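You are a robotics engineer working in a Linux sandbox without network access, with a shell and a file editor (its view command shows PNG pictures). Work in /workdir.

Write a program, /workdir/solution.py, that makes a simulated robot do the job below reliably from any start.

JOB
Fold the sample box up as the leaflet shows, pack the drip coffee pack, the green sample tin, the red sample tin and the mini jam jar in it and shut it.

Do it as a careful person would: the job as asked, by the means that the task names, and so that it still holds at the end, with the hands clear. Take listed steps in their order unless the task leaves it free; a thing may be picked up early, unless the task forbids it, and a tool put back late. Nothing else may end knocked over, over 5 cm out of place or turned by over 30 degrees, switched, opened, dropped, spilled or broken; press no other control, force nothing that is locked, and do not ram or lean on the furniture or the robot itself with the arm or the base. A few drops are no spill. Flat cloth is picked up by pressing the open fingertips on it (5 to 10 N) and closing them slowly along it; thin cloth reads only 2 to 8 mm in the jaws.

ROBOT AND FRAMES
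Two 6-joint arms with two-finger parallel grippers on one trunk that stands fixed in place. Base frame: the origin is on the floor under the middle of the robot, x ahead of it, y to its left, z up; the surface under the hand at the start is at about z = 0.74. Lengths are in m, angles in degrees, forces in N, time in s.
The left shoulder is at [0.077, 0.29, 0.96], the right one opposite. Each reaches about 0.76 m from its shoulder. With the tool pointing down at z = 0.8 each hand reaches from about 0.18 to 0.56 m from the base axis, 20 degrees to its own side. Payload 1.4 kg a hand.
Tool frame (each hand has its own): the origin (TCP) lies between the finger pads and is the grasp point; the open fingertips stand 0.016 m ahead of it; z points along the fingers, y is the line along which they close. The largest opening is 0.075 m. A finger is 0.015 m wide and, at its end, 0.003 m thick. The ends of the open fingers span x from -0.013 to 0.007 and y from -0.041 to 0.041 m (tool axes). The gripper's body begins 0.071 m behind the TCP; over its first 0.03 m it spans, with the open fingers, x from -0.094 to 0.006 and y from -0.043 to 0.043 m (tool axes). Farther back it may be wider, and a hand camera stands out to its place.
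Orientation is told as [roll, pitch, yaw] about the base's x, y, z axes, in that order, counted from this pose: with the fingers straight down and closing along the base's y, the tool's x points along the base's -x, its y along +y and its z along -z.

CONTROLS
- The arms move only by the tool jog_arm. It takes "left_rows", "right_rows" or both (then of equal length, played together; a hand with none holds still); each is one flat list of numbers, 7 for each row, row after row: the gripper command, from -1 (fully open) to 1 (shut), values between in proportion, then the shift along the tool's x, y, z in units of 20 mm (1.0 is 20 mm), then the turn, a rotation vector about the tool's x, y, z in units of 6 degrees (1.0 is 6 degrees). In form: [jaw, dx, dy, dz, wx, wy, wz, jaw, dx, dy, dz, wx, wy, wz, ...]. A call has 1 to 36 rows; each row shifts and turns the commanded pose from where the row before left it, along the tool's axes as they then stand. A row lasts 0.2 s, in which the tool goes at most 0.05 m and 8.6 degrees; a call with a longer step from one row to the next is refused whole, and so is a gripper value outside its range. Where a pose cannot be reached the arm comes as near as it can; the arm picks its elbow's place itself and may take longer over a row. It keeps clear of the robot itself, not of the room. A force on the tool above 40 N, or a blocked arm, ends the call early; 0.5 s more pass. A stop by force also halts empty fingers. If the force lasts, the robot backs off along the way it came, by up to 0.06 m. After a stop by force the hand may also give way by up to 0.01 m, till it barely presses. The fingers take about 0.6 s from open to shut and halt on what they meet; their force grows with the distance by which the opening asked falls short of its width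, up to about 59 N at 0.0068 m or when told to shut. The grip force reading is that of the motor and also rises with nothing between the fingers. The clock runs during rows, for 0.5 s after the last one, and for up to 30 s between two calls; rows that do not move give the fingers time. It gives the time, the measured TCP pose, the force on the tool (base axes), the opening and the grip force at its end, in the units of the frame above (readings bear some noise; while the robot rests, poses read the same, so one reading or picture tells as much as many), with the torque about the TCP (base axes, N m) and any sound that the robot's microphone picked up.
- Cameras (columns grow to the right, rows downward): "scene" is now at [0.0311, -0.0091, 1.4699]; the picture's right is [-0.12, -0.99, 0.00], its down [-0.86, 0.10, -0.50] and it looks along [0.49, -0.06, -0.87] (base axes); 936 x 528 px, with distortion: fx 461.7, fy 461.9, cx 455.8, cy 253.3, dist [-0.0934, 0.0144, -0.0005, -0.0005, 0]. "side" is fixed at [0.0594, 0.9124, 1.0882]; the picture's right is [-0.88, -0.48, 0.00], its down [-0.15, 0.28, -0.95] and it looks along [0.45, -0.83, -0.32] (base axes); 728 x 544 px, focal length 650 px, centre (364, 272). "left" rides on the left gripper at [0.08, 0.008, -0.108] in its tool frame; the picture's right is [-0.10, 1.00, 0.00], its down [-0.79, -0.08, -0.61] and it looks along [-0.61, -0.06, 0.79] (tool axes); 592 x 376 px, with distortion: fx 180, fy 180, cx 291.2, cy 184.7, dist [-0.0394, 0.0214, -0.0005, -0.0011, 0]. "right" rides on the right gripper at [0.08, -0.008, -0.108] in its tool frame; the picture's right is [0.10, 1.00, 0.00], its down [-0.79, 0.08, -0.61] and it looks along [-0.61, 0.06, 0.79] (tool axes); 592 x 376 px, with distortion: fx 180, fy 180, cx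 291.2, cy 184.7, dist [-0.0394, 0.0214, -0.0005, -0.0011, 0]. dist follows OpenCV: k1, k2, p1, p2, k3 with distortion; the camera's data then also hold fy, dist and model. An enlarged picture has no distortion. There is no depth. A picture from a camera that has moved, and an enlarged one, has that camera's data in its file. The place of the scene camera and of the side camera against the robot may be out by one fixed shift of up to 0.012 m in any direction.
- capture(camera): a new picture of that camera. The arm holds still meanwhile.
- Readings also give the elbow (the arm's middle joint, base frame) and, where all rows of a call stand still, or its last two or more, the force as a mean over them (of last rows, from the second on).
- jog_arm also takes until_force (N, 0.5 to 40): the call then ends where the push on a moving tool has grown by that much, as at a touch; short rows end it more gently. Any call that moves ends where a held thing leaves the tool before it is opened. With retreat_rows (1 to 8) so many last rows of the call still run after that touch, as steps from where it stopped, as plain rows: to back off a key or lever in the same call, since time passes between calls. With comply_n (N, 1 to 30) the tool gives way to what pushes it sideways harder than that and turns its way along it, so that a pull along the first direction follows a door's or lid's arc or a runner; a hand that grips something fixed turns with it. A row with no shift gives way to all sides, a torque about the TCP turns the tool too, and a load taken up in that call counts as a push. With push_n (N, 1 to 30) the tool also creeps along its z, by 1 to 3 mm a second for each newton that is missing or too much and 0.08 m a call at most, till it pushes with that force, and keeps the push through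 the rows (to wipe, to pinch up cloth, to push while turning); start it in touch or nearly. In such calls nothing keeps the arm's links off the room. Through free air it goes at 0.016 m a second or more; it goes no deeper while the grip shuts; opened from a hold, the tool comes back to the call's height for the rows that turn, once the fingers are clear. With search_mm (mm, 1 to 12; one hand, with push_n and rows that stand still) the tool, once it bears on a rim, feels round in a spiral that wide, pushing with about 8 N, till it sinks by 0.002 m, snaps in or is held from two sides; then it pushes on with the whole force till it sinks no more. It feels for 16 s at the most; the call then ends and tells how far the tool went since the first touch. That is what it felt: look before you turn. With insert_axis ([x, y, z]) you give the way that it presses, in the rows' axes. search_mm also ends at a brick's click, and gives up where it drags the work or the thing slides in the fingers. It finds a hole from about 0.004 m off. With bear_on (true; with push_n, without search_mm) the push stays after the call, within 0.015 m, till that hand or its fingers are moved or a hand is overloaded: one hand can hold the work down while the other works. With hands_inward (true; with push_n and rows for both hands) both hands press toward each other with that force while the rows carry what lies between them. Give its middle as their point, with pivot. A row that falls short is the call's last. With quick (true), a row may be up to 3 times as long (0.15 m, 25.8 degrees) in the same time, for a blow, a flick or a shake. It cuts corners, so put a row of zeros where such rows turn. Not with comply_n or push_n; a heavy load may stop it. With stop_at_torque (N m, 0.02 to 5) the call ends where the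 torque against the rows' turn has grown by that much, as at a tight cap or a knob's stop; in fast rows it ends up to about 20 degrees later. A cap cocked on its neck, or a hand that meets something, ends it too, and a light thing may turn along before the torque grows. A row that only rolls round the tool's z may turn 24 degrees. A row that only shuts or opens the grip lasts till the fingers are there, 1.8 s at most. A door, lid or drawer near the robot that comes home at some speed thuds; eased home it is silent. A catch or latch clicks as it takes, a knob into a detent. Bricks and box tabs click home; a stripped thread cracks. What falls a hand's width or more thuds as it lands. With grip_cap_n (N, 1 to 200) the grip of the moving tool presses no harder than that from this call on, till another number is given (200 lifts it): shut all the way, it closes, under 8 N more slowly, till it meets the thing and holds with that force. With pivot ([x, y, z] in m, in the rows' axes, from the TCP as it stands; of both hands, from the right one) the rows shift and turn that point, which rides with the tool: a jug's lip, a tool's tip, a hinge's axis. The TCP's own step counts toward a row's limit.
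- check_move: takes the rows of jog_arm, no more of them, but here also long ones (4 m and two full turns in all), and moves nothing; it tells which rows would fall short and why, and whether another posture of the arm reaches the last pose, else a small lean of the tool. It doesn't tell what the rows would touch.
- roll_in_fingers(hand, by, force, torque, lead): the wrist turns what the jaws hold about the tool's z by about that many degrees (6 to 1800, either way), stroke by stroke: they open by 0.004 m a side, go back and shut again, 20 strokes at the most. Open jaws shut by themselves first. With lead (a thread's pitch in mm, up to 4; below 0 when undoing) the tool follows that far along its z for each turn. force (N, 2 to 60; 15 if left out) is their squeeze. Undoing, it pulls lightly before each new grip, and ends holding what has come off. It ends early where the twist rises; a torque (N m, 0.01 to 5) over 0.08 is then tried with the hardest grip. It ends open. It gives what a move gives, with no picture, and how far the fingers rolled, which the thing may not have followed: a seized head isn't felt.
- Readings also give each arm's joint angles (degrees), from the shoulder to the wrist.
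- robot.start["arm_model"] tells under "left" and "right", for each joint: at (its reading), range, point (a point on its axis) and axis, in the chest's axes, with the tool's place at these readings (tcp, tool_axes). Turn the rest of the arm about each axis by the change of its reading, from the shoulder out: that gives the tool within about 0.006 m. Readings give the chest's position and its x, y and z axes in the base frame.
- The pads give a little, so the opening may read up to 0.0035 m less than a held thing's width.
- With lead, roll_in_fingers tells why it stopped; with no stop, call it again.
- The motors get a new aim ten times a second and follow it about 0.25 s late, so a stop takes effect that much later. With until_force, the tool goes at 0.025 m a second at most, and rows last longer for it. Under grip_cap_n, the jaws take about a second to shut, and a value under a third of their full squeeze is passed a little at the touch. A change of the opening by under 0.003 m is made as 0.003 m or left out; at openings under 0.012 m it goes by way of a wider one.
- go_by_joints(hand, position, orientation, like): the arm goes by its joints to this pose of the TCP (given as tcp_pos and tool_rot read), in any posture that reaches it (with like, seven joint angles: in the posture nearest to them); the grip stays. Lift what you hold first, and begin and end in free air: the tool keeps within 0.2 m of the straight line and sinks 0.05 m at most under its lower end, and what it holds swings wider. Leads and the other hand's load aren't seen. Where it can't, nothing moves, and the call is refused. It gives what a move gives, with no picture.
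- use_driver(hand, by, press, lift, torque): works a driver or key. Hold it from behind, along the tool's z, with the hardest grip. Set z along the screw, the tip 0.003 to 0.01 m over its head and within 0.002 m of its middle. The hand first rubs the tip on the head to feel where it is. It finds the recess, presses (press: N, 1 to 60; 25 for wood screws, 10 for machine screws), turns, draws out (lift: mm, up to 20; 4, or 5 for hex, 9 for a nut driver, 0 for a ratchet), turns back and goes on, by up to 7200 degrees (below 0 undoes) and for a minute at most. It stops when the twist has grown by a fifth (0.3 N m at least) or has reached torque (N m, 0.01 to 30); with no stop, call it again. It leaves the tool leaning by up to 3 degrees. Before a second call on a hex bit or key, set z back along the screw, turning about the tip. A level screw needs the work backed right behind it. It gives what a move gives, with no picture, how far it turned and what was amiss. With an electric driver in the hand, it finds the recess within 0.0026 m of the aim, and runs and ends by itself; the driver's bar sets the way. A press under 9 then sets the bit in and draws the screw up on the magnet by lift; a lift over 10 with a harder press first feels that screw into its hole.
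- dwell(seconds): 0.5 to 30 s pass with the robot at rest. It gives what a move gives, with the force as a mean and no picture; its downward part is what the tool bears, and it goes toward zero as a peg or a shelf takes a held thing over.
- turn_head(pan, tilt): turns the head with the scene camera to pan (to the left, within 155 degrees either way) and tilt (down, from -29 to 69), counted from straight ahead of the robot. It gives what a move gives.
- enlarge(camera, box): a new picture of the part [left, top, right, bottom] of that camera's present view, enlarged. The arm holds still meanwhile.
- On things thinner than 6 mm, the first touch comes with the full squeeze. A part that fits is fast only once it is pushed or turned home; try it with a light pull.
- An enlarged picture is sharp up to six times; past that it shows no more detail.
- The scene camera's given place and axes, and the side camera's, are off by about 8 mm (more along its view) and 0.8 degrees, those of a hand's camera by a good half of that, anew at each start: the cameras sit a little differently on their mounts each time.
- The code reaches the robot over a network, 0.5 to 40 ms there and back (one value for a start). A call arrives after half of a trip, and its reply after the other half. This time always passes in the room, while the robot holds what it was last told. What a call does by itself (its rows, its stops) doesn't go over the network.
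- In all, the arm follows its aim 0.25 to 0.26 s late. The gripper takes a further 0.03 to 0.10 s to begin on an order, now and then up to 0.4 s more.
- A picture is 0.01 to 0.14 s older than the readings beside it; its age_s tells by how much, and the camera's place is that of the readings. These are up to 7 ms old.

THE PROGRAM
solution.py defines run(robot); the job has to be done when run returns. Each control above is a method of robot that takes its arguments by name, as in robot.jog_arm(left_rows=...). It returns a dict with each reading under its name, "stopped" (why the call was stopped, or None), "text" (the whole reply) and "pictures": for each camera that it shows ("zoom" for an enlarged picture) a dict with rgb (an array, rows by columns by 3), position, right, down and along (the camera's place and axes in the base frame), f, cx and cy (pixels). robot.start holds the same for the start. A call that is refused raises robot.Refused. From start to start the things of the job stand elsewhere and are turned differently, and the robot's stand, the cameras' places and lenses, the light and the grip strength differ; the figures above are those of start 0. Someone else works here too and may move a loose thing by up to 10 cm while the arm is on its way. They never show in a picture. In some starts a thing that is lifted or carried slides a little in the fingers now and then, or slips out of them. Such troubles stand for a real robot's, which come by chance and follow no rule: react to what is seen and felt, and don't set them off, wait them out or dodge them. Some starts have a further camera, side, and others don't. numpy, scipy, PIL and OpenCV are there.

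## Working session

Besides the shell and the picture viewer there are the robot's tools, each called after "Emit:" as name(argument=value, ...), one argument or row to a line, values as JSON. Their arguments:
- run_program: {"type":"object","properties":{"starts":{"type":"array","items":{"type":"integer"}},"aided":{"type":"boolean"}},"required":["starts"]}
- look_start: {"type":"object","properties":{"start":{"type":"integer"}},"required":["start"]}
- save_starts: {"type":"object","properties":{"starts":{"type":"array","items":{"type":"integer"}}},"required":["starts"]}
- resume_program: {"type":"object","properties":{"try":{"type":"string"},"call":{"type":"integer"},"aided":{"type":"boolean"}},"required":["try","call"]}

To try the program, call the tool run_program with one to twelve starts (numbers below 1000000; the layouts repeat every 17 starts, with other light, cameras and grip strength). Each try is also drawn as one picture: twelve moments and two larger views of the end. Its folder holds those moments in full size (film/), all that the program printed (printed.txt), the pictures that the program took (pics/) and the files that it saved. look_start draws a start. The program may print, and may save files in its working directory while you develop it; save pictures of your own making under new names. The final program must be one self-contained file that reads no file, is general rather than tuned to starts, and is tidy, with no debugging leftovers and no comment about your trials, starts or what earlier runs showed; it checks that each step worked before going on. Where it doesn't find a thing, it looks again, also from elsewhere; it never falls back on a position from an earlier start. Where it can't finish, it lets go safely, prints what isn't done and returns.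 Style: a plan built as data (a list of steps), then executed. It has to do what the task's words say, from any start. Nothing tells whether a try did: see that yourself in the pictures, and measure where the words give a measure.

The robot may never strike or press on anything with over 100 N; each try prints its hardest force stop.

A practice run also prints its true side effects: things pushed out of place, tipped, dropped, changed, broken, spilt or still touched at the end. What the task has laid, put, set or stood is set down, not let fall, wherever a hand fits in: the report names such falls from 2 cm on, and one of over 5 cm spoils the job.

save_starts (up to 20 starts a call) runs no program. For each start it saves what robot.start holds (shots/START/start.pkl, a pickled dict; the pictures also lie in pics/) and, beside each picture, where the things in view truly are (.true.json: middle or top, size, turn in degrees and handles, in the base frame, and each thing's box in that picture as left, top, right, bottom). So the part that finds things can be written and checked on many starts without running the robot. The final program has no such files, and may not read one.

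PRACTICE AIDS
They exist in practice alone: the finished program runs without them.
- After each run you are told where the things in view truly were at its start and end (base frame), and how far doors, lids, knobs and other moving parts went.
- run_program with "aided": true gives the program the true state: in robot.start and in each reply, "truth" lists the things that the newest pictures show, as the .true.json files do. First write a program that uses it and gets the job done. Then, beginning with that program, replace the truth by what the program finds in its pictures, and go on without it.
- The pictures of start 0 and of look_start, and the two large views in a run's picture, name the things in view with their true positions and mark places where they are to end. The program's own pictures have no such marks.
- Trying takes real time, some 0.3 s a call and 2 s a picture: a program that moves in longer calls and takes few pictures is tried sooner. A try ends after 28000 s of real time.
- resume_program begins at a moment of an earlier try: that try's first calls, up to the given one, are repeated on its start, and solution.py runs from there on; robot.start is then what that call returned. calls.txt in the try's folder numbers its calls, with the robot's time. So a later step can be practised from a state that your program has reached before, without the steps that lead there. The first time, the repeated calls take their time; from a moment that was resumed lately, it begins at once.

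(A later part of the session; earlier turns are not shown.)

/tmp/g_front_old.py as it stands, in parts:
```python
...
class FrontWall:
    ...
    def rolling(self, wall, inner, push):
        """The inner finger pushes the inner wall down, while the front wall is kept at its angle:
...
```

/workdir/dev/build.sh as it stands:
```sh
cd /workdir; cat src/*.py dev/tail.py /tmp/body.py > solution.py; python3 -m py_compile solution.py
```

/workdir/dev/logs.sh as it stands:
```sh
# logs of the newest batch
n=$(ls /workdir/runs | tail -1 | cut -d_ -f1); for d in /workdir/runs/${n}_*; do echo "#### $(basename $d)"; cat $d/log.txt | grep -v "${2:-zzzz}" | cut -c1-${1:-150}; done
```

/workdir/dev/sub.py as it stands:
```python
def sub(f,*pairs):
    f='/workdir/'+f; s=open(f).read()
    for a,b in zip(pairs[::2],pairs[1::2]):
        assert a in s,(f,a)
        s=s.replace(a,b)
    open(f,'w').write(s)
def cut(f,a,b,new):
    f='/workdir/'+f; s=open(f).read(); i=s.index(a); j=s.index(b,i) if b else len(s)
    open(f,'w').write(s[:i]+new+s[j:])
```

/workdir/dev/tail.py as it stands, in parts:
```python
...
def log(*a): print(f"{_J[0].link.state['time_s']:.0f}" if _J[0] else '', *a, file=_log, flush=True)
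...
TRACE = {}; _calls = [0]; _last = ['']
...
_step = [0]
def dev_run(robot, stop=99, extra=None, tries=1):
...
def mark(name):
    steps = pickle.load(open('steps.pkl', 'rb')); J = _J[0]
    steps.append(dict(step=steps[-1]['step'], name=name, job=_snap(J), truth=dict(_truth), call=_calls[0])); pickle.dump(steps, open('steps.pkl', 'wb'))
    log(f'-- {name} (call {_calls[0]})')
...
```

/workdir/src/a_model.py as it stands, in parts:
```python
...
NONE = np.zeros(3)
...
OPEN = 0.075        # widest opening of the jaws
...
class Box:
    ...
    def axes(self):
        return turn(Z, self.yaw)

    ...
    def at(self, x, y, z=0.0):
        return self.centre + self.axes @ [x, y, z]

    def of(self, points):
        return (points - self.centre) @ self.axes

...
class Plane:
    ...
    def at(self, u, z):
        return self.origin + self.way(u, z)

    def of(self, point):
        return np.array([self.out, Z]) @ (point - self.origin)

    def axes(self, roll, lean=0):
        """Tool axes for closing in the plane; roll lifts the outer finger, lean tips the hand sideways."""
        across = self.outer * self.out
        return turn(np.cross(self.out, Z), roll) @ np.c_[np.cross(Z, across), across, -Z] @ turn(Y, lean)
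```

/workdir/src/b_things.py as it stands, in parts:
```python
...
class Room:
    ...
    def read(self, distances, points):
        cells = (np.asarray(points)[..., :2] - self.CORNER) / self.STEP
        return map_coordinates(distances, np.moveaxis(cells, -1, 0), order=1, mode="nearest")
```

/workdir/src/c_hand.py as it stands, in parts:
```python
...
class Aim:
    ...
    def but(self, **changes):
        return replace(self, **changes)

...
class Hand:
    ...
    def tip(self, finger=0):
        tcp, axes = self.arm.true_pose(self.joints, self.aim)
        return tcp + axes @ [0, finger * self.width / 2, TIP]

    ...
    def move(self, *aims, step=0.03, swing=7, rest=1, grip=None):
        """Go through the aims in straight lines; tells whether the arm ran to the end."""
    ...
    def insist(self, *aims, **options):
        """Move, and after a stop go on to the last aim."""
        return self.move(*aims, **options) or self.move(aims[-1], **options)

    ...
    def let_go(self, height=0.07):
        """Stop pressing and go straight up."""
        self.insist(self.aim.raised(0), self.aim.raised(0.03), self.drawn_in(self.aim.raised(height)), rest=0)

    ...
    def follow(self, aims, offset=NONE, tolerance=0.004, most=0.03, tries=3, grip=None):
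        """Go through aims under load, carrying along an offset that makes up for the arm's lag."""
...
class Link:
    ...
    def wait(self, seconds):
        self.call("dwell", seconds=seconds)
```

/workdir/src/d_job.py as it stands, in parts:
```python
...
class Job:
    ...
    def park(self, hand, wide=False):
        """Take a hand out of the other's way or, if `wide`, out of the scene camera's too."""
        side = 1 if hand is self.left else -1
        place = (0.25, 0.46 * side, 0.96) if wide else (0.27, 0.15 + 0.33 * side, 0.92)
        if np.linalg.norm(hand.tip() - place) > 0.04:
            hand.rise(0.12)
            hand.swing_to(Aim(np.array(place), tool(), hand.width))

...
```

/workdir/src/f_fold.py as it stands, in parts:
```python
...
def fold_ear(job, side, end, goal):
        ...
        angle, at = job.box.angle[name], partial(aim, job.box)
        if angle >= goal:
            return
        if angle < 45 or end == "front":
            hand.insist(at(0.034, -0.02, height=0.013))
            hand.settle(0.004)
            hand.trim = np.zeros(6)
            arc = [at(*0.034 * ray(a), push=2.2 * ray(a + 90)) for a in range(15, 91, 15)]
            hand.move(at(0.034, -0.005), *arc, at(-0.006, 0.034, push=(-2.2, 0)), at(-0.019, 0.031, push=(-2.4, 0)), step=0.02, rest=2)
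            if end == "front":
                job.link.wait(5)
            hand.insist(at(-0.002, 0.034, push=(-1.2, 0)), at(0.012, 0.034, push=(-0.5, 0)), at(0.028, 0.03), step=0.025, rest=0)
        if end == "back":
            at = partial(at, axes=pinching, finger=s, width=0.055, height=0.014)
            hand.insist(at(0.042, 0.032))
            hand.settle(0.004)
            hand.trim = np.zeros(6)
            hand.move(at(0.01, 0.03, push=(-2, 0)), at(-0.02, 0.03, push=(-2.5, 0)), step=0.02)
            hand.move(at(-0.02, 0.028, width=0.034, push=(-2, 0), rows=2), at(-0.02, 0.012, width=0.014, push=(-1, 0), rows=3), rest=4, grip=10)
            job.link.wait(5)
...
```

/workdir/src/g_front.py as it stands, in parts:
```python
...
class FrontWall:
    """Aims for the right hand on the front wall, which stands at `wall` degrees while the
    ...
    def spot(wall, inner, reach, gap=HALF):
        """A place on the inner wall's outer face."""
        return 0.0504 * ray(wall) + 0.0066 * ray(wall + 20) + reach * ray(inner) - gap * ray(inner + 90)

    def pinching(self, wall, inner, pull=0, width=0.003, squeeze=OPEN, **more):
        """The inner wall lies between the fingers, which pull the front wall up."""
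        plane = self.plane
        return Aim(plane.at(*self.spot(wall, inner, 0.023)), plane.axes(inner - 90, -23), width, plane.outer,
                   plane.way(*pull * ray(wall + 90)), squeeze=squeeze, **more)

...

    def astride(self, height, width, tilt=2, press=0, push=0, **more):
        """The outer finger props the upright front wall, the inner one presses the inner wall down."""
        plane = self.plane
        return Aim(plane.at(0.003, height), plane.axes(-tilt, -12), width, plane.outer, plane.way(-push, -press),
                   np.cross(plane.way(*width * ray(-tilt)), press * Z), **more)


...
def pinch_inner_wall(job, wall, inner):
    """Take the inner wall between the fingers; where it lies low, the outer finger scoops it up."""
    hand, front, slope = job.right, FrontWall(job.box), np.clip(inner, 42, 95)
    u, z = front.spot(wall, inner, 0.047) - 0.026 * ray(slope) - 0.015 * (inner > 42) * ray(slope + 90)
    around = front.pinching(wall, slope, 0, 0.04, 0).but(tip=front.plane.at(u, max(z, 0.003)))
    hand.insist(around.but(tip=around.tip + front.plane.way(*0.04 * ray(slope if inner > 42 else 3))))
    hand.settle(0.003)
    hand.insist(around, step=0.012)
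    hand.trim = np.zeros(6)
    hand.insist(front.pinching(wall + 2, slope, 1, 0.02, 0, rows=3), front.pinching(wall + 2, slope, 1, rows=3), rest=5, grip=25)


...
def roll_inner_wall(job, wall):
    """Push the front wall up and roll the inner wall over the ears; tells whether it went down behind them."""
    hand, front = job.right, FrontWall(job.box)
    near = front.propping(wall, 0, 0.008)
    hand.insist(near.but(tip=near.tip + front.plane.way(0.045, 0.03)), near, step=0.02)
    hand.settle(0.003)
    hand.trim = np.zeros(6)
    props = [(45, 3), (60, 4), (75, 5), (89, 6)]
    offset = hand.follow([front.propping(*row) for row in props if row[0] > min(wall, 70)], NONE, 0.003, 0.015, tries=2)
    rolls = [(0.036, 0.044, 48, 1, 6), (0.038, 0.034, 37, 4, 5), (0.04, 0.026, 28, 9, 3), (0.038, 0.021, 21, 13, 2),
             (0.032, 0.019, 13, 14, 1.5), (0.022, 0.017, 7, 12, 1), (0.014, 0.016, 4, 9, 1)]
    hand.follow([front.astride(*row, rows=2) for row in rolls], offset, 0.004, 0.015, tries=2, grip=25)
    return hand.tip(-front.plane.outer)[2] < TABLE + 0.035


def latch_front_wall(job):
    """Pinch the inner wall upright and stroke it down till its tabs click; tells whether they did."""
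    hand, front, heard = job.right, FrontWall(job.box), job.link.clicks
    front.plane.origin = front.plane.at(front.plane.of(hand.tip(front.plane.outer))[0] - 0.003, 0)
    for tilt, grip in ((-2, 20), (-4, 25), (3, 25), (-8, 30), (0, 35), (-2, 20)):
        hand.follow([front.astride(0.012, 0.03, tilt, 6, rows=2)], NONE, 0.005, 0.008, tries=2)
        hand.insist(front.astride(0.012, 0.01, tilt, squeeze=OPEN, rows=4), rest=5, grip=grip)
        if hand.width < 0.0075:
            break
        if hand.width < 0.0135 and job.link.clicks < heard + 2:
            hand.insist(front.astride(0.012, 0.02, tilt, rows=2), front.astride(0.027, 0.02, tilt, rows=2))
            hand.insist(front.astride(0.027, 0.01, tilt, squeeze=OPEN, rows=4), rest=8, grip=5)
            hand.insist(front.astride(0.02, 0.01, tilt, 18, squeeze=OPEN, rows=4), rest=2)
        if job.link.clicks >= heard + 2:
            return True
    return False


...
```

```bash
cd /workdir && sh dev/logs.sh 125 | sed 's/LFe=/e/;s/ RFe=/,/' | head -70
```

```text
#### 122_start1
404 resumed /workdir/runs/121_start1/steps.pkl close the front wall 0.0
404 == 13 close the front wall (call 312, real 0) [0.402 0.132 y5 t0 L=78 R=77 e75,74 LBe=95 RBe=94 T=16 I=2]
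409   fit [-3.4  0.7] 0 err [ -2.9 -12.8] -0.1 F=2/-0 I=-7/2 e85/75 (1.1s)
411      r pinch_ [-175   38] [-202    8] w41 g0 [ 3 13] 0 L=78 R=77 e75,74 F=-0 T=16 I=2
412      r pinch_ [-175   35] [-203    4] w41 g0 [ 3 13] 0 L=78 R=77 e75,74 F=-0 T=16 I=2
414    !! stopped in row 4 (right hand): force 40 N pinch_inner_wall
414      r pinch_ [-169   34] [-197    4] w41 g0 [ 3 13] 0 L=78 R=77 e75,74 F=-0 T=16 I=2
415      r pinch_ [-138   34] [-166    4] w41 g0 [ 2 15] 0 L=78 R=77 e75,74 F=0 T=16 I=2
418      r pinch_ [-148   31] [-150   29] w2 g28 [ 0 28] 0 L=78 R=77 e74,74 F=2 T=27 I=10
422      r hook_i [-99  39] [-101   40] w2 g27 [ 1 30] 0 L=78 R=77 e74,74 F=-0 T=18 I=100
428      r hook_i [-117   42] [-119   42] w2 g28 [ 1 30] 0 L=78 R=77 e74,74 F=-1 T=10 I=84
431      r releas [-137   63] [-171   51] w36 g0 [ 2 29] 0 L=78 R=77 e74,74 F=-1 T=12 I=56
434   fit [-0.3 15.7] 1 err [ -2.2 -13.2] 0.0 F=1/-1 I=52/56 e84/74 (1.2s)
434 -- hooked (call 332)
438   fit [ 1.5 -1.2] 0 err [ -0.7 -14.4] 0.1 e83/74 (0.1s)
443   fit [-1.9 -1.5] -0 err [ -3.7 -12.8] -0.1 F=3/1 I=51/56 e83/74 (1.1s)
446      r pinch_ [-135   73] [-172   59] w40 g0 [ 4 13] 0 L=78 R=77 e74,74 F=1 T=12 I=56
447      r pinch_ [-123   35] [-160   22] w40 g0 [ 4 13] 0 L=78 R=77 e74,74 F=1 T=12 I=56
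451      r pinch_ [-142   29] [-145   29] w2 g29 [ 4 13] 0 L=78 R=77 e74,74 F=1 T=16 I=53
452      r crease [-134   46] [-137   45] w2 g28 [ 4 13] 0 L=78 R=77 e74,74 F=16 T=16 I=49
453      r crease [-122   60] [-125   60] w2 g29 [ 4 13] 0 L=78 R=77 e74,74 F=31 T=16 I=46
454    !! row 2 (row 2: the arm would meet the other arm crease_front_wall
454      r crease [-110   69] [-113   70] w2 g28 [ 3 13] 0 L=78 R=77 e74,74 F=43 T=16 I=42
454      r crease [-109   71] [-111   72] w2 g30 [ 3 13] 0 L=78 R=77 e75,74 F=44 T=16 I=41
461      r crease [-111   68] [-113   68] w2 g28 [ 3 13] 0 L=78 R=77 e75,74 F=41 T=16 I=42
463      r releas [-84  92] [-119   89] w35 g0 [ 3 13] 0 L=78 R=77 e75,74 F=23 T=17 I=58
465   fit [ 1.5 -1.2] -0 err [ -1.2 -14.1] -0.3 F=21/18 I=60/58 e82/75 (1.1s)
465 -- raise (call 355)
468      r roll_i [-66  62] [-118    8] w75 g0 [ 1 14] 0 L=78 R=77 e75,74 F=18 T=17 I=58
469      r roll_i [-64  60] [-116    6] w75 g0 [ 1 14] 0 L=78 R=77 e75,74 F=18 T=17 I=58
470      r roll_i [-53  78] [-104   23] w75 g0 [ 1 14] 0 L=78 R=77 e75,74 F=40 T=17 I=58
471      r roll_i [-53  79] [-104   24] w75 g0 [ 1 14] 0 L=78 R=77 e75,74 F=41 T=17 I=58
472      r roll_i [-50  84] [-101   28] w75 g0 [ 1 14] 0 L=77 R=76 e75,75 F=47 T=17 I=58
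472      r roll_i [-43  87] [-95  33] w75 g0 [ 1 14] 0 L=75 R=74 e79,78 F=59 T=17 I=58
473      r roll_i [-40  89] [-92  35] w75 g0 [ 1 14] 0 L=74 R=73 e81,80 F=65 T=17 I=58
474      r roll_i [-30  92] [-82  38] w75 g0 [ 1 14] 0 L=74 R=73 e87,89 F=82 T=16 I=57
475      r roll_i [-42  84] [-78  42] w56 g0 [ 0 15] 0 L=74 R=73 e92,93 F=87 T=14 I=54
476      r roll_i [-48  75] [-76  42] w44 g0 [ 0 15] 0 L=74 R=73 e95,97 F=90 T=13 I=52
478      r roll_i [-50  66] [-75  44] w33 g3 [ 0 15] 0 L=76 R=75 e100,102 F=92 T=14 I=59
479      r roll_i [-52  65] [-77  43] w33 g2 [ 0 15] 0 L=76 R=75 e99,101 F=92 T=14 I=60
480      r roll_i [-52  63] [-74  48] w27 g4 [ 0 15] 0 L=76 R=76 e101,104 F=93 T=15 I=63
481      r roll_i [-52  62] [-74  47] w27 g3 [ 0 15] 0 L=77 R=76 e102,104 F=93 T=16 I=64
482      r roll_i [-52  61] [-73  50] w23 g14 [ 0 15] 0 L=77 R=77 e101,103 F=93 T=12 I=72
482      r roll_i [-53  61] [-73  50] w23 g11 [ 0 15] 0 L=78 R=77 e101,103 F=92 T=11 I=73
484      r roll_i [-52  59] [-72  51] w22 g12 [ 0 15] 0 L=78 R=78 e101,104 F=92 T=12 I=77
485      r roll_i [-52  59] [-72  51] w22 g13 [ 0 15] 0 L=78 R=78 e101,104 F=92 T=12 I=77
486      r roll_i [-52  58] [-71  52] w20 g15 [ 0 15] 0 L=79 R=79 e102,104 F=93 T=14 I=77
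487      r roll_i [-52  58] [-71  52] w20 g15 [ 0 15] 0 L=79 R=79 e102,104 F=92 T=14 I=78
488      r roll_i [-52  57] [-72  52] w20 g21 [ 0 15] 0 L=80 R=80 e102,104 F=92 T=15 I=78
489      r roll_i [-52  57] [-71  52] w20 g19 [ 0 15] 0 L=80 R=80 e102,104 F=92 T=14 I=80
489 caught False
489 -- latch (call 377)
494      r latch_ [-44  57] [-74  57] w30 g0 [ 4 22] 0 L=82 R=82 e103,105 F=92 T=24 I=74
495      r latch_ [-44  57] [-74  57] w30 g0 [ 4 22] 0 L=82 R=82 e103,105 F=92 T=25 I=74
499      r latch_ [-49  57] [-65  57] w16 g16 [ 4 22] 0 L=83 R=84 e101,103 F=92 T=22 I=82
501      r latch_ [-47  56] [-76  58] w30 g0 [ 4 22] 0 L=83 R=84 e101,103 F=92 T=26 I=79
502      r latch_ [-46  55] [-75  57] w29 g0 [ 4 22] 0 L=84 R=84 e101,103 F=91 T=27 I=79
504      r latch_ [-56  53] [-68  53] w12 g22 [ 4 23] 0 L=84 R=84 e92,91 F=91 T=24 I=109
505      r latch_ [-49  53] [-70  54] w21 g4 [ 4 23] 0 L=83 R=83 e89,89 F=87 T=26 I=95
508      r latch_ [-50  54] [-71  54] w21 g4 [ 4 23] 0 L=83 R=83 e89,89 F=87 T=26 I=94
510      r latch_ [-51  51] [-71  52] w21 g3 [ 4 23] 0 L=83 R=83 e89,89 F=87 T=26 I=95
511      r latch_ [-51   8] [-81   8] w30 g0 [ 1 11] 0 L=87 R=87 e90,90 F=90 T=36 I=119
512      r latch_ [-50   7] [-79   7] w30 g0 [ 1 11] 0 L=87 R=87 e90,90 F=90 T=35 I=120
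514      r latch_ [-65   9] [-78   8] w12 g22 [ 0 14] 1 L=87 R=87 e90,90 F=91 T=51 I=124
516      r latch_ [-56  21] [-76  20] w19 g3 [ 3 15] 2 L=87 R=87 e90,90 F=90 T=44 I=122
519      r latch_ [-61  22] [-77  21] w16 g4 [ 1 15] 2 L=88 R=88 e90,90 F=90 T=49 I=122
521      r latch_ [-72   7] [-87   7] w14 g3 [-7  3] 0 L=88 R=88 e90,90 F=90 T=51 I=122
523      r latch_ [-69   7] [-98  13] w30 g0 [-7  4] 0 L=88 R=88 e90,90 F=90 T=51 I=121
524      r latch_ [-62   8] [-91  14] w30 g0 [-3  9] 0 L=88 R=88 e90,90 F=90 T=49 I=121
```

```bash
cd /workdir && cat > /tmp/e.py <<'E'
exec(open('/workdir/dev/sub.py').read())
sub('src/g_front.py','plane.axes(inner - 90, -23)','plane.axes(inner - 90, np.interp(inner, (45, 100), (-13, -23)))')
sub('src/g_front.py','max(z, 0.003)','max(z, 0.006)')
sub('src/g_front.py','''    def astride(''','''    def rolling(self, inner, press):
        """The inner finger presses the hook down near its edge."""
        u, z = self.spot(90, inner, 0.037, 0.002) - (0.003, 0.026)
        return self.astride(0.026, np.hypot(u, z), np.degrees(np.arctan2(z, -u)), press, max(1, 6.5 - 0.8 * press), rows=2)

    def astride(''')
cut('src/g_front.py','    rolls = [(0.036','def latch_front_wall','''    inner = 155
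    for press in (2, 4, 7, 10, 13, 16, 19, 10, 20, 10, 22):
        aim = front.rolling(inner + 15, press)
        hand.insist(aim.but(tip=aim.tip + offset), rest=0, step=0.02, grip=25)
        u, z = front.plane.of(hand.tip(-front.plane.outer))
        if z < 0.038:
            return True
        inner = min(range(150, 215), key=lambda angle: abs(front.spot(90, angle, 0.037, 0.002)[1] - z))
        lag = front.plane.of(hand.tip(front.plane.outer))[0] - 0.003
        offset = np.clip(offset * (1, 1, 0.5) - 0.6 * lag * front.plane.out, -0.015, 0.015)
    return False


''')
E
python3 /tmp/e.py; cat > /tmp/body.py <<'E'
TRACE['close the front wall']=('L R LFe RFe F T I',[1,2])
def run(robot):
    def extra(job):
        _step[0]='close the front wall'
        log('caught', roll_inner_wall(job, 21)); mark('caught')
        hand, front = job.right, FrontWall(job.box)
        hand.follow([front.astride(0.022, 0.03, 10, 5, 1)], NONE, 0.005, 0.008, tries=2)
        job.left.let_go(); job.park(job.left); mark('latch')
        front.plane.origin = front.plane.at(front.plane.of(hand.tip(front.plane.outer))[0] - 0.003, 0)
        for grip, press in ((8,16),(12,22),(16,28),(20,33)):
            hand.follow([front.astride(0.03, 0.022, 0, 1, rows=2)], NONE, 0.004, 0.008, tries=2)
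            hand.insist(front.astride(0.03, 0.01, 0, squeeze=OPEN, rows=4), rest=6, grip=grip)
            hand.insist(front.astride(0.028, 0.01, 0, press*0.7, squeeze=OPEN, rows=3), rest=1)
            hand.insist(front.astride(0.026, 0.01, 0, press, squeeze=OPEN, rows=3), rest=2)
            log('force', job.link.state['right_wrist_force'])
            if job.link.clicks>1: break
    dev_run(robot,0,extra)
E
sh dev/build.sh
```

```text
(no output)
```

Emit:
resume_program(
  try="122_start1",
  call=355,
  aided=true,
)

```text
start 1: the program ran to its end; ended at 524 s after 43 calls; force stops 1, the hardest at 40 N; side effects: sb box is still touched; sb box front is still touched; sb box roll is still touched; sb box inner is still touched; picture: runs/123_start1/film.png
truly, at the start (base frame, m): sample box middle [0.365, 0.077, 0.741], turned 9.0 degrees; drip coffee pack middle [0.269, -0.268, 0.754], turned -153.0 degrees; sample box inside top [0.365, 0.079, 0.743], turned 9.0 degrees; sample tin middle [0.543, -0.178, 0.754], turned -13.0 degrees; sample tin middle [0.379, -0.226, 0.754], turned 1.0 degrees; mini jam jar middle [0.284, -0.163, 0.757], turned 156.0 degrees; sample box left side middle [0.255, 0.06, 0.741], turned to 0.0 degrees (shut 90.0, open 0.0); sample box inner wall middle [0.389, -0.082, 0.741], turned to 0.0 degrees (shut 90.0, open 0.0); sample box left front ear middle [0.271, -0.044, 0.741], turned to -0.0 degrees (shut 90.0, open 0.0); sample box left back ear middle [0.239, 0.163, 0.741], turned to 0.0 degrees (shut 90.0, open 0.0); sample box wall top middle [0.385, -0.054, 0.741], turned to -0.0 degrees (shut 90.0, open 0.0); sample box front wall middle [0.381, -0.026, 0.741], turned to -0.0 degrees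 (shut 90.0, open 0.0); sample box back wall middle [0.349, 0.18, 0.741], turned to -0.0 degrees (shut 90.0, open 0.0); sample box left lid wing middle [0.234, 0.266, 0.741], turned to 0.0 degrees (shut 90.0, open 0.0); sample box right side middle [0.475, 0.094, 0.741], turned to 0.0 degrees (shut 90.0, open 0.0); sample box lid middle [0.334, 0.278, 0.741], turned to 0.0 degrees (shut 90.0, open 0.0)
truly, at the end (base frame, m): sample box middle [0.383, 0.13, 0.741], turned 7.0 degrees; drip coffee pack middle [0.3, -0.299, 0.754], turned -180.0 degrees; sample box inside top [0.383, 0.132, 0.743], turned 7.0 degrees; sample tin middle [0.552, -0.304, 0.755], turned -13.0 degrees; sample tin middle [0.476, -0.266, 0.755], turned 2.0 degrees; mini jam jar middle [0.396, -0.307, 0.757], turned 156.0 degrees; sample box front wall middle [0.394, 0.043, 0.765], turned to 69.5 degrees (shut 90.0, open 0.0); sample box inner wall middle [0.392, 0.058, 0.792], turned to 99.8 degrees (shut 90.0, open 0.0); sample box left front ear middle [0.335, 0.047, 0.767], turned to 87.8 degrees (shut 90.0, open 0.0); sample box wall top middle [0.395, 0.034, 0.792], turned to 18.6 degrees (shut 90.0, open 0.0); sample box right front ear middle [0.45, 0.062, 0.767], turned to 91.3 degrees (shut 90.0, open 0.0); sample box left side middle [0.297, 0.12, 0.767], turned to 88.2 degrees (shut 90.0, open 0.0); sample box right side middle [0.47, 0.14, 0.767], turned to 88.7 degrees (shut 90.0, open 0.0); sample box left back ear middle [0.316, 0.196, 0.767], turned to 94.2 degrees (shut 90.0, open 0.0); sample box right back ear middle [0.433, 0.21, 0.767], turned to 93.2 degrees (shut 90.0, open 0.0); sample box back wall middle [0.371, 0.233, 0.742], turned to 0.0 degrees (shut 90.0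, open 0.0)
truly, parts that move: sample box left side turns from 90 (shut) to 0 (open) degrees: 0 at the start, 0 to 91.5 on the way, 88.2 at the end; sample box inner wall turns from 90 (shut) to 0 (open) degrees: 0 at the start, 0 to 113.3 on the way, 99.8 at the end; sample box left front ear turns from 90 (shut) to 0 (open) degrees: -0 at the start, -0 to 100.8 on the way, 87.8 at the end; sample box left back ear turns from 90 (shut) to 0 (open) degrees: 0 at the start, 0 to 94.6 on the way, 94.2 at the end; sample box wall top turns from 90 (shut) to 0 (open) degrees: -0 at the start, -0 to 27.2 on the way, 18.6 at the end; sample box front wall turns from 90 (shut) to 0 (open) degrees: -0 at the start, -0.9 to 80.6 on the way, 69.5 at the end; sample box back wall turns from 90 (shut) to 0 (open) degrees: -0 at the start, -0 to 6.9 on the way, 0 at the end; sample box left lid wing turns from 90 (shut) to 0 (open) degrees: 0 at the start, 0 to 0.1 on the way, 0.1 at the end
```

```bash
cd /workdir && sh dev/logs.sh 125 | sed 's/LFe=/e/;s/ RFe=/,/' | tail -n +10 | head -70
```

```text
472      r roll_i [-40  88] [-92  34] w75 g0 [ 1 14] 0 L=74 R=73 e81,80 F=65 T=17 I=58
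473      r roll_i [-30  92] [-83  38] w75 g0 [ 1 14] 0 L=74 R=72 e86,87 F=81 T=17 I=57
474      r roll_i [-43  73] [-85  33] w58 g7 [ 1 15] 0 L=74 R=73 e83,83 F=71 T=15 I=71
475    !! stopped in row 2 (right hand): the held thing left the tool roll_inner_wall
475      r roll_i [-46  71] [-87  33] w56 g8 [ 1 16] 0 L=74 R=73 e82,82 F=68 T=15 I=76
476      r roll_i [-42  70] [-83  32] w56 g7 [ 1 18] 0 L=74 R=73 e82,82 F=68 T=15 I=76
477      r roll_i [-39  69] [-82  33] w56 g14 [ 1 18] 0 L=74 R=73 e84,85 F=70 T=14 I=78
478      r roll_i [-39  69] [-81  33] w56 g13 [ 1 18] 0 L=74 R=74 e84,85 F=70 T=14 I=79
479      r roll_i [-38  68] [-80  33] w55 g11 [ 1 18] 0 L=74 R=74 e84,86 F=70 T=14 I=79
480      r roll_i [-37  67] [-80  33] w55 g10 [ 1 18] 0 L=75 R=74 e85,86 F=70 T=14 I=80
481      r roll_i [-38  65] [-81  31] w54 g14 [ 1 18] 0 L=75 R=75 e85,86 F=70 T=14 I=82
483      r roll_i [-38  65] [-81  33] w53 g20 [ 1 18] 0 L=76 R=76 e86,88 F=71 T=9 I=88
485      r roll_i [-38  62] [-81  31] w53 g15 [ 1 18] 0 L=77 R=77 e84,86 F=70 T=11 I=88
486      r roll_i [-38  62] [-81  33] w52 g23 [ 1 18] 0 L=78 R=78 e86,88 F=71 T=10 I=91
488      r roll_i [-39  59] [-81  31] w51 g19 [ 1 18] 0 L=79 R=79 e85,87 F=70 T=10 I=93
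488 caught False
488 -- caught (call 375)
490      r extra [-40  31] [-83  21] w45 g26 [ 1 17] 0 L=92 R=92 e101,101 F=68 T=7 I=113
493 -- latch (call 378)
494      r extra [-36  45] [-80  41] w45 g26 [ 2 19] 7 L=91 R=91 e96,96 F=69 T=7 I=113
495      r extra [-36  41] [-80  37] w45 g27 [ 2 19] 6 L=92 R=92 e99,98 F=69 T=7 I=113
497      r extra [-38  38] [-83  35] w46 g11 [ 2 19] 5 L=92 R=91 e96,96 F=69 T=11 I=109
499      r extra [-44  23] [-90  20] w46 g9 [ 0 17] 0 L=91 R=91 e93,93 F=68 T=16 I=105
500      r extra [-44  21] [-91  19] w46 g8 [ 0 17] 0 L=91 R=91 e89,89 F=68 T=17 I=104
500 force [0.1, 1.4, 12.8]
502      r extra [-48  27] [-95  27] w47 g9 [-4 11] 2 L=90 R=90 e89,89 F=68 T=17 I=104
502      r extra [-42  29] [-88  29] w47 g9 [-4 17] 3 L=90 R=90 e88,88 F=68 T=17 I=104
505      r extra [-51  27] [-98  27] w47 g8 [-6 10] 2 L=90 R=90 e88,88 F=68 T=17 I=104
506      r extra [-52  19] [-99  19] w47 g9 [-7 10] 0 L=90 R=90 e88,88 F=68 T=18 I=102
508      r extra [-56   7] [-102    8] w46 g8 [-8  8] 0 L=90 R=90 e88,88 F=65 T=22 I=98
508 force [2.3, 2.6, 15.9]
509      r extra [-53  17] [-98  17] w46 g11 [-9  9] 3 L=89 R=89 e88,88 F=64 T=21 I=98
510      r extra [-43  34] [-89  34] w46 g10 [-6 17] 7 L=87 R=87 e86,86 F=61 T=19 I=98
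513      r extra [-52  27] [-98  26] w46 g16 [-11  10] 6 L=87 R=87 e87,87 F=62 T=19 I=98
514      r extra [-62   7] [-107    8] w45 g15 [-16   0] 0 L=88 R=89 e88,91 F=68 T=20 I=99
516      r extra [-62   6] [-108    7] w45 g15 [-16   0] 0 L=88 R=89 e88,91 F=69 T=20 I=99
516 force [-1.4, 1.3, 22.4]
518      r extra [-52  23] [-97  24] w45 g16 [-9 10] 4 L=88 R=88 e87,87 F=65 T=18 I=99
519      r extra [-44  32] [-89  32] w45 g16 [-5 15] 6 L=87 R=87 e87,87 F=64 T=18 I=98
521      r extra [-53  26] [-98  26] w45 g21 [-9  9] 5 L=87 R=87 e87,87 F=64 T=18 I=99
523      r extra [-62   7] [-107    9] w45 g22 [-17  -1] 0 L=88 R=89 e88,91 F=70 T=19 I=100
524      r extra [-64   5] [-109    7] w45 g22 [-17  -1] 0 L=88 R=89 e88,91 F=70 T=19 I=100
524 force [0.3, 2.0, 26.8]
```

```bash
cd /workdir && cat > /tmp/e.py <<'E'
exec(open('/workdir/dev/sub.py').read())
sub('src/g_front.py','''        u, z = self.spot(90, inner, 0.037, 0.002) - (0.003, 0.026)
        return self.astride(0.026, np.hypot(u, z), np.degrees(np.arctan2(z, -u)), press, max(1, 6.5 - 0.8 * press), rows=2)''',
'''        height = np.interp(inner, (170, 220), (0.037, 0.026))
        u, z = self.spot(92, inner, 0.035, 0.002) - (0, height)
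        return self.astride(height, np.hypot(u, z), np.degrees(np.arctan2(z, -u)), press, max(4, 9 - 0.4 * press), rows=2)''',
'(75, 5), (89, 6)]','(75, 5.5), (93, 7)]',
'''        inner = min(range(150, 215), key=lambda angle: abs(front.spot(90, angle, 0.037, 0.002)[1] - z))
        lag = front.plane.of(hand.tip(front.plane.outer))[0] - 0.003
        offset = np.clip(offset * (1, 1, 0.5) - 0.6 * lag * front.plane.out, -0.015, 0.015)
''','''        inner = min(range(150, 215), key=lambda angle: abs(front.spot(92, angle, 0.035, 0.002)[1] - z))
''','''    inner = 155
''','''    inner, offset = 152, offset * (1, 1, 0)
''')
sub('src/f_fold.py','''            hand.move(at(0.034, -0.005), *arc, at(-0.006, 0.034, push=(-2.2, 0)), at(-0.019, 0.031, push=(-2.4, 0)), step=0.02, rest=2)
            if end == "front":
                job.link.wait(5)
''','''            hand.move(at(0.034, -0.005), *arc, at(-0.006, 0.034, push=(-2.2, 0)), at(-0.019, 0.031, push=(-2.4, 0)), step=0.02)
            if end == "front":
                hand.move(at(-0.03, 0.025, push=(-2.2, -1.5)), step=0.02, rest=2)
                job.link.wait(5)
''')
E
python3 /tmp/e.py; cat > /tmp/body.py <<'E'
TRACE['close the front wall']=('L R LFe RFe F T I',[1,2])
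def run(robot):
    def extra(job):
        _step[0]='close the front wall'
        c=roll_inner_wall(job, 21); log('caught', c); mark('caught')
        if not c: return
        hand, front = job.right, FrontWall(job.box)
        hand.follow([front.astride(0.022, 0.03, 10, 5, 2)], NONE, 0.005, 0.008, tries=2)
        job.left.let_go(); job.park(job.left); mark('latch')
        front.plane.origin = front.plane.at(front.plane.of(hand.tip(front.plane.outer))[0] - 0.003, 0)
        for grip, press in ((8,16),(12,22),(16,28),(20,33)):
            hand.follow([front.astride(0.03, 0.022, 0, 1, rows=2)], NONE, 0.004, 0.008, tries=2)
            hand.insist(front.astride(0.03, 0.01, 0, squeeze=OPEN, rows=4), rest=6, grip=grip)
            hand.insist(front.astride(0.028, 0.01, 0, press*0.7, squeeze=OPEN, rows=3), rest=1)
            hand.insist(front.astride(0.026, 0.01, 0, press, squeeze=OPEN, rows=3), rest=2)
            log('force', job.link.state['right_wrist_force'])
            if job.link.clicks>1: break
    dev_run(robot,0,extra)
E
sh dev/build.sh
```

```text
(no output)
```

```bash
cd /workdir; ls; wc -l src/*.py dev/*; cat /tmp/body.py; cat src/g_front.py
```

```text
__pycache__
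dev
log.txt
m.png
m0.png
m1.png
m2.png
pics
runs
shots
solution.py
src
start0
   241 src/a_model.py
   249 src/b_sight.py
   124 src/b_things.py
   334 src/c_hand.py
   132 src/d_job.py
   264 src/e_move.py
   156 src/f_fold.py
   162 src/g_front.py
   194 src/h_lid.py
    46 src/z_plan.py
     1 dev/build.sh
    45 dev/dry.py
    35 dev/fitarm.py
    18 dev/fitk.py
    16 dev/geom0.py
    10 dev/k.py
    15 dev/kin.py
     1 dev/last.sh
   100 dev/lib0.py
   143 dev/lib1.py
     2 dev/logs.sh
    40 dev/mock.py
    12 dev/mont.py
   181 dev/ops1.py
    68 dev/pnp.py
    15 dev/rect.py
     9 dev/sub.py
   129 dev/tail.py
    25 dev/top.py
    57 dev/vt.py
  2824 total
TRACE['close the front wall']=('L R LFe RFe F T I',[1,2])
def run(robot):
    def extra(job):
        _step[0]='close the front wall'
        c=roll_inner_wall(job, 21); log('caught', c); mark('caught')
        if not c: return
        hand, front = job.right, FrontWall(job.box)
        hand.follow([front.astride(0.022, 0.03, 10, 5, 2)], NONE, 0.005, 0.008, tries=2)
        job.left.let_go(); job.park(job.left); mark('latch')
        front.plane.origin = front.plane.at(front.plane.of(hand.tip(front.plane.outer))[0] - 0.003, 0)
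        for grip, press in ((8,16),(12,22),(16,28),(20,33)):
            hand.follow([front.astride(0.03, 0.022, 0, 1, rows=2)], NONE, 0.004, 0.008, tries=2)
            hand.insist(front.astride(0.03, 0.01, 0, squeeze=OPEN, rows=4), rest=6, grip=grip)
            hand.insist(front.astride(0.028, 0.01, 0, press*0.7, squeeze=OPEN, rows=3), rest=1)
            hand.insist(front.astride(0.026, 0.01, 0, press, squeeze=OPEN, rows=3), rest=2)
            log('force', job.link.state['right_wrist_force'])
            if job.link.clicks>1: break
    dev_run(robot,0,extra)


# ---------------------------------------------------------------------- the front wall

class FrontWall:
    """Aims for the right hand on the front wall, which stands at `wall` degrees while the
    inner wall points to `inner` degrees; `reach` is measured along the inner wall."""

    def __init__(self, box):
        self.plane = Plane(box, "front wall", -0.02)

    @staticmethod
    def spot(wall, inner, reach, gap=HALF):
        """A place on the inner wall's outer face."""
        return 0.0504 * ray(wall) + 0.0066 * ray(wall + 20) + reach * ray(inner) - gap * ray(inner + 90)

    def pinching(self, wall, inner, pull=0, width=0.003, squeeze=OPEN, **more):
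        """The inner wall lies between the fingers, which pull the front wall up."""
        plane = self.plane
        return Aim(plane.at(*self.spot(wall, inner, 0.023)), plane.axes(inner - 90, np.interp(inner, (45, 100), (-13, -23))), width, plane.outer,
                   plane.way(*pull * ray(wall + 90)), squeeze=squeeze, **more)

    def bending(self, inner, press):
        """The pinched inner wall is turned about its own crease, which is pressed to the table."""
        aim, plane = self.pinching(0, inner), self.plane
        lever = plane.at(*self.spot(0, inner, 0)) - aim.tip
        return aim.but(force=-press * Z, torque=np.cross(lever, -press * Z) + 0.2 * np.cross(plane.out, Z))

    def propping(self, wall, push, gap=0.003):
        """The open fingers stand about the hook; the outer one pushes the front wall."""
        plane = self.plane
        return Aim(plane.at(*0.037 * ray(wall) - gap * ray(wall + 90)), plane.axes(-46, -12), OPEN, plane.outer,
                   plane.way(*push * ray(wall + 90)))

    def rolling(self, inner, press):
        """The inner finger presses the hook down near its edge."""
        height = np.interp(inner, (170, 220), (0.037, 0.026))
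        u, z = self.spot(92, inner, 0.035, 0.002) - (0, height)
        return self.astride(height, np.hypot(u, z), np.degrees(np.arctan2(z, -u)), press, max(4, 9 - 0.4 * press), rows=2)

    def astride(self, height, width, tilt=2, press=0, push=0, **more):
        """The outer finger props the upright front wall, the inner one presses the inner wall down."""
        plane = self.plane
        return Aim(plane.at(0.003, height), plane.axes(-tilt, -12), width, plane.outer, plane.way(-push, -press),
                   np.cross(plane.way(*width * ray(-tilt)), press * Z), **more)


def look_at_front_wall(job):
    """Measure the front wall and the hook that the inner wall makes with it."""
    job.watch(job.right, lambda box: FrontWall(box).pinching(0, 42, 0, 0.05, 0).but(tip=box.at(-0.02, -0.215, 0.075)),
              {"front wall": (0, 95), "inner wall": (-10, 100)})
    return job.box.angle["front wall"], job.box.angle["wall top"] + job.box.angle["inner wall"]


def pinch_inner_wall(job, wall, inner):
    """Take the inner wall between the fingers; where it lies low, the outer finger scoops it up."""
    hand, front, slope = job.right, FrontWall(job.box), np.clip(inner, 42, 95)
    u, z = front.spot(wall, inner, 0.047) - 0.026 * ray(slope) - 0.015 * (inner > 42) * ray(slope + 90)
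    around = front.pinching(wall, slope, 0, 0.04, 0).but(tip=front.plane.at(u, max(z, 0.006)))
    hand.insist(around.but(tip=around.tip + front.plane.way(*0.04 * ray(slope if inner > 42 else 3))))
    hand.settle(0.003)
    hand.insist(around, step=0.012)
    hand.trim = np.zeros(6)
    hand.insist(front.pinching(wall + 2, slope, 1, 0.02, 0, rows=3), front.pinching(wall + 2, slope, 1, rows=3), rest=5, grip=25)


def release_inner_wall(job, wall, inner):
    aim = FrontWall(job.box).pinching(wall, inner)
    free = aim.but(finger=0, width=0.035, squeeze=0, rows=3)
    job.right.insist(aim, free, free.but(tip=free.tip - 0.04 * free.axes[:, 2]), rest=0)


def hook_inner_wall(job):
    """Bend the inner wall to a hook, which will come down on the ears from above."""
    hand = job.right
    job.park(job.left)
    for _ in range(4):
        wall, hook = look_at_front_wall(job)
        if hook > 50:
            return
        pinch_inner_wall(job, wall, wall + hook)
        front = FrontWall(job.box)
        hand.insist(*filter(hand.can, [front.bending(inner, 10) for inner in (55, 70, 85, 100, 108, 115, 121)]), step=0.02)
        job.link.wait(5)
        hand.insist(front.bending(95, 5), rest=0)
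        release_inner_wall(job, 0, 72)
        job.box.angle.update({"wall top": 16, "inner wall": 50})
    raise Trouble("the inner wall does not stay bent")


def crease_front_wall(job):
    """Pull the front wall up by the hook, till it stays high enough for a finger to get under it."""
    hand = job.right
    for _ in range(4):
        wall, hook = look_at_front_wall(job)
        if wall > 17:
            return wall
        pinch_inner_wall(job, wall, wall + hook)
        front = FrontWall(job.box)
        hand.follow([front.pinching(*row, 4) for row in ((20, 82), (38, 94), (54, 103))], tolerance=0.006, most=0.02, tries=2)
        job.link.wait(5)
        hand.insist(front.pinching(40, 98, 1.5), rest=0)
        release_inner_wall(job, 26, 90)
        job.box.angle["front wall"] = 25
    raise Trouble("the front wall does not come up")


def roll_inner_wall(job, wall):
    """Push the front wall up and roll the inner wall over the ears; tells whether it went down behind them."""
    hand, front = job.right, FrontWall(job.box)
    near = front.propping(wall, 0, 0.008)
    hand.insist(near.but(tip=near.tip + front.plane.way(0.045, 0.03)), near, step=0.02)
    hand.settle(0.003)
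    hand.trim = np.zeros(6)
    props = [(45, 3), (60, 4), (75, 5.5), (93, 7)]
    offset = hand.follow([front.propping(*row) for row in props if row[0] > min(wall, 70)], NONE, 0.003, 0.015, tries=2)
    inner, offset = 152, offset * (1, 1, 0)
    for press in (2, 4, 7, 10, 13, 16, 19, 10, 20, 10, 22):
        aim = front.rolling(inner + 15, press)
        hand.insist(aim.but(tip=aim.tip + offset), rest=0, step=0.02, grip=25)
        u, z = front.plane.of(hand.tip(-front.plane.outer))
        if z < 0.038:
            return True
        inner = min(range(150, 215), key=lambda angle: abs(front.spot(92, angle, 0.035, 0.002)[1] - z))
    return False


def latch_front_wall(job):
    """Pinch the inner wall upright and stroke it down till its tabs click; tells whether they did."""
    hand, front, heard = job.right, FrontWall(job.box), job.link.clicks
    front.plane.origin = front.plane.at(front.plane.of(hand.tip(front.plane.outer))[0] - 0.003, 0)
    for tilt, grip in ((-2, 20), (-4, 25), (3, 25), (-8, 30), (0, 35), (-2, 20)):
        hand.follow([front.astride(0.012, 0.03, tilt, 6, rows=2)], NONE, 0.005, 0.008, tries=2)
        hand.insist(front.astride(0.012, 0.01, tilt, squeeze=OPEN, rows=4), rest=5, grip=grip)
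        if hand.width < 0.0075:
            break
        if hand.width < 0.0135 and job.link.clicks < heard + 2:
            hand.insist(front.astride(0.012, 0.02, tilt, rows=2), front.astride(0.027, 0.02, tilt, rows=2))
            hand.insist(front.astride(0.027, 0.01, tilt, squeeze=OPEN, rows=4), rest=8, grip=5)
            hand.insist(front.astride(0.02, 0.01, tilt, 18, squeeze=OPEN, rows=4), rest=2)
        if job.link.clicks >= heard + 2:
            return True
    return False


def close_front_wall(job):
    hand = job.right
    for _ in range(5):
        hold_base(job)
        caught = roll_inner_wall(job, crease_front_wall(job))
        job.left.let_go()
        job.park(job.left)
        latched = caught and latch_front_wall(job)
        free = hand.here(width=0.035 if latched else OPEN, rows=4)
        hand.insist(hand.here(), free, free.raised(0.08))
        job.park(hand)
        job.box.angle.update({"front wall": 50, "wall top": 36, "inner wall": 15})
        if latched:
            job.box.angle.update({"front wall": 90, "wall top": 80, "inner wall": 100, "right wall": 89, "left wall": 89,
                                  "right front ear": 90, "left front ear": 90})
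            return
    raise Trouble("the front wall's tabs do not click home")
```

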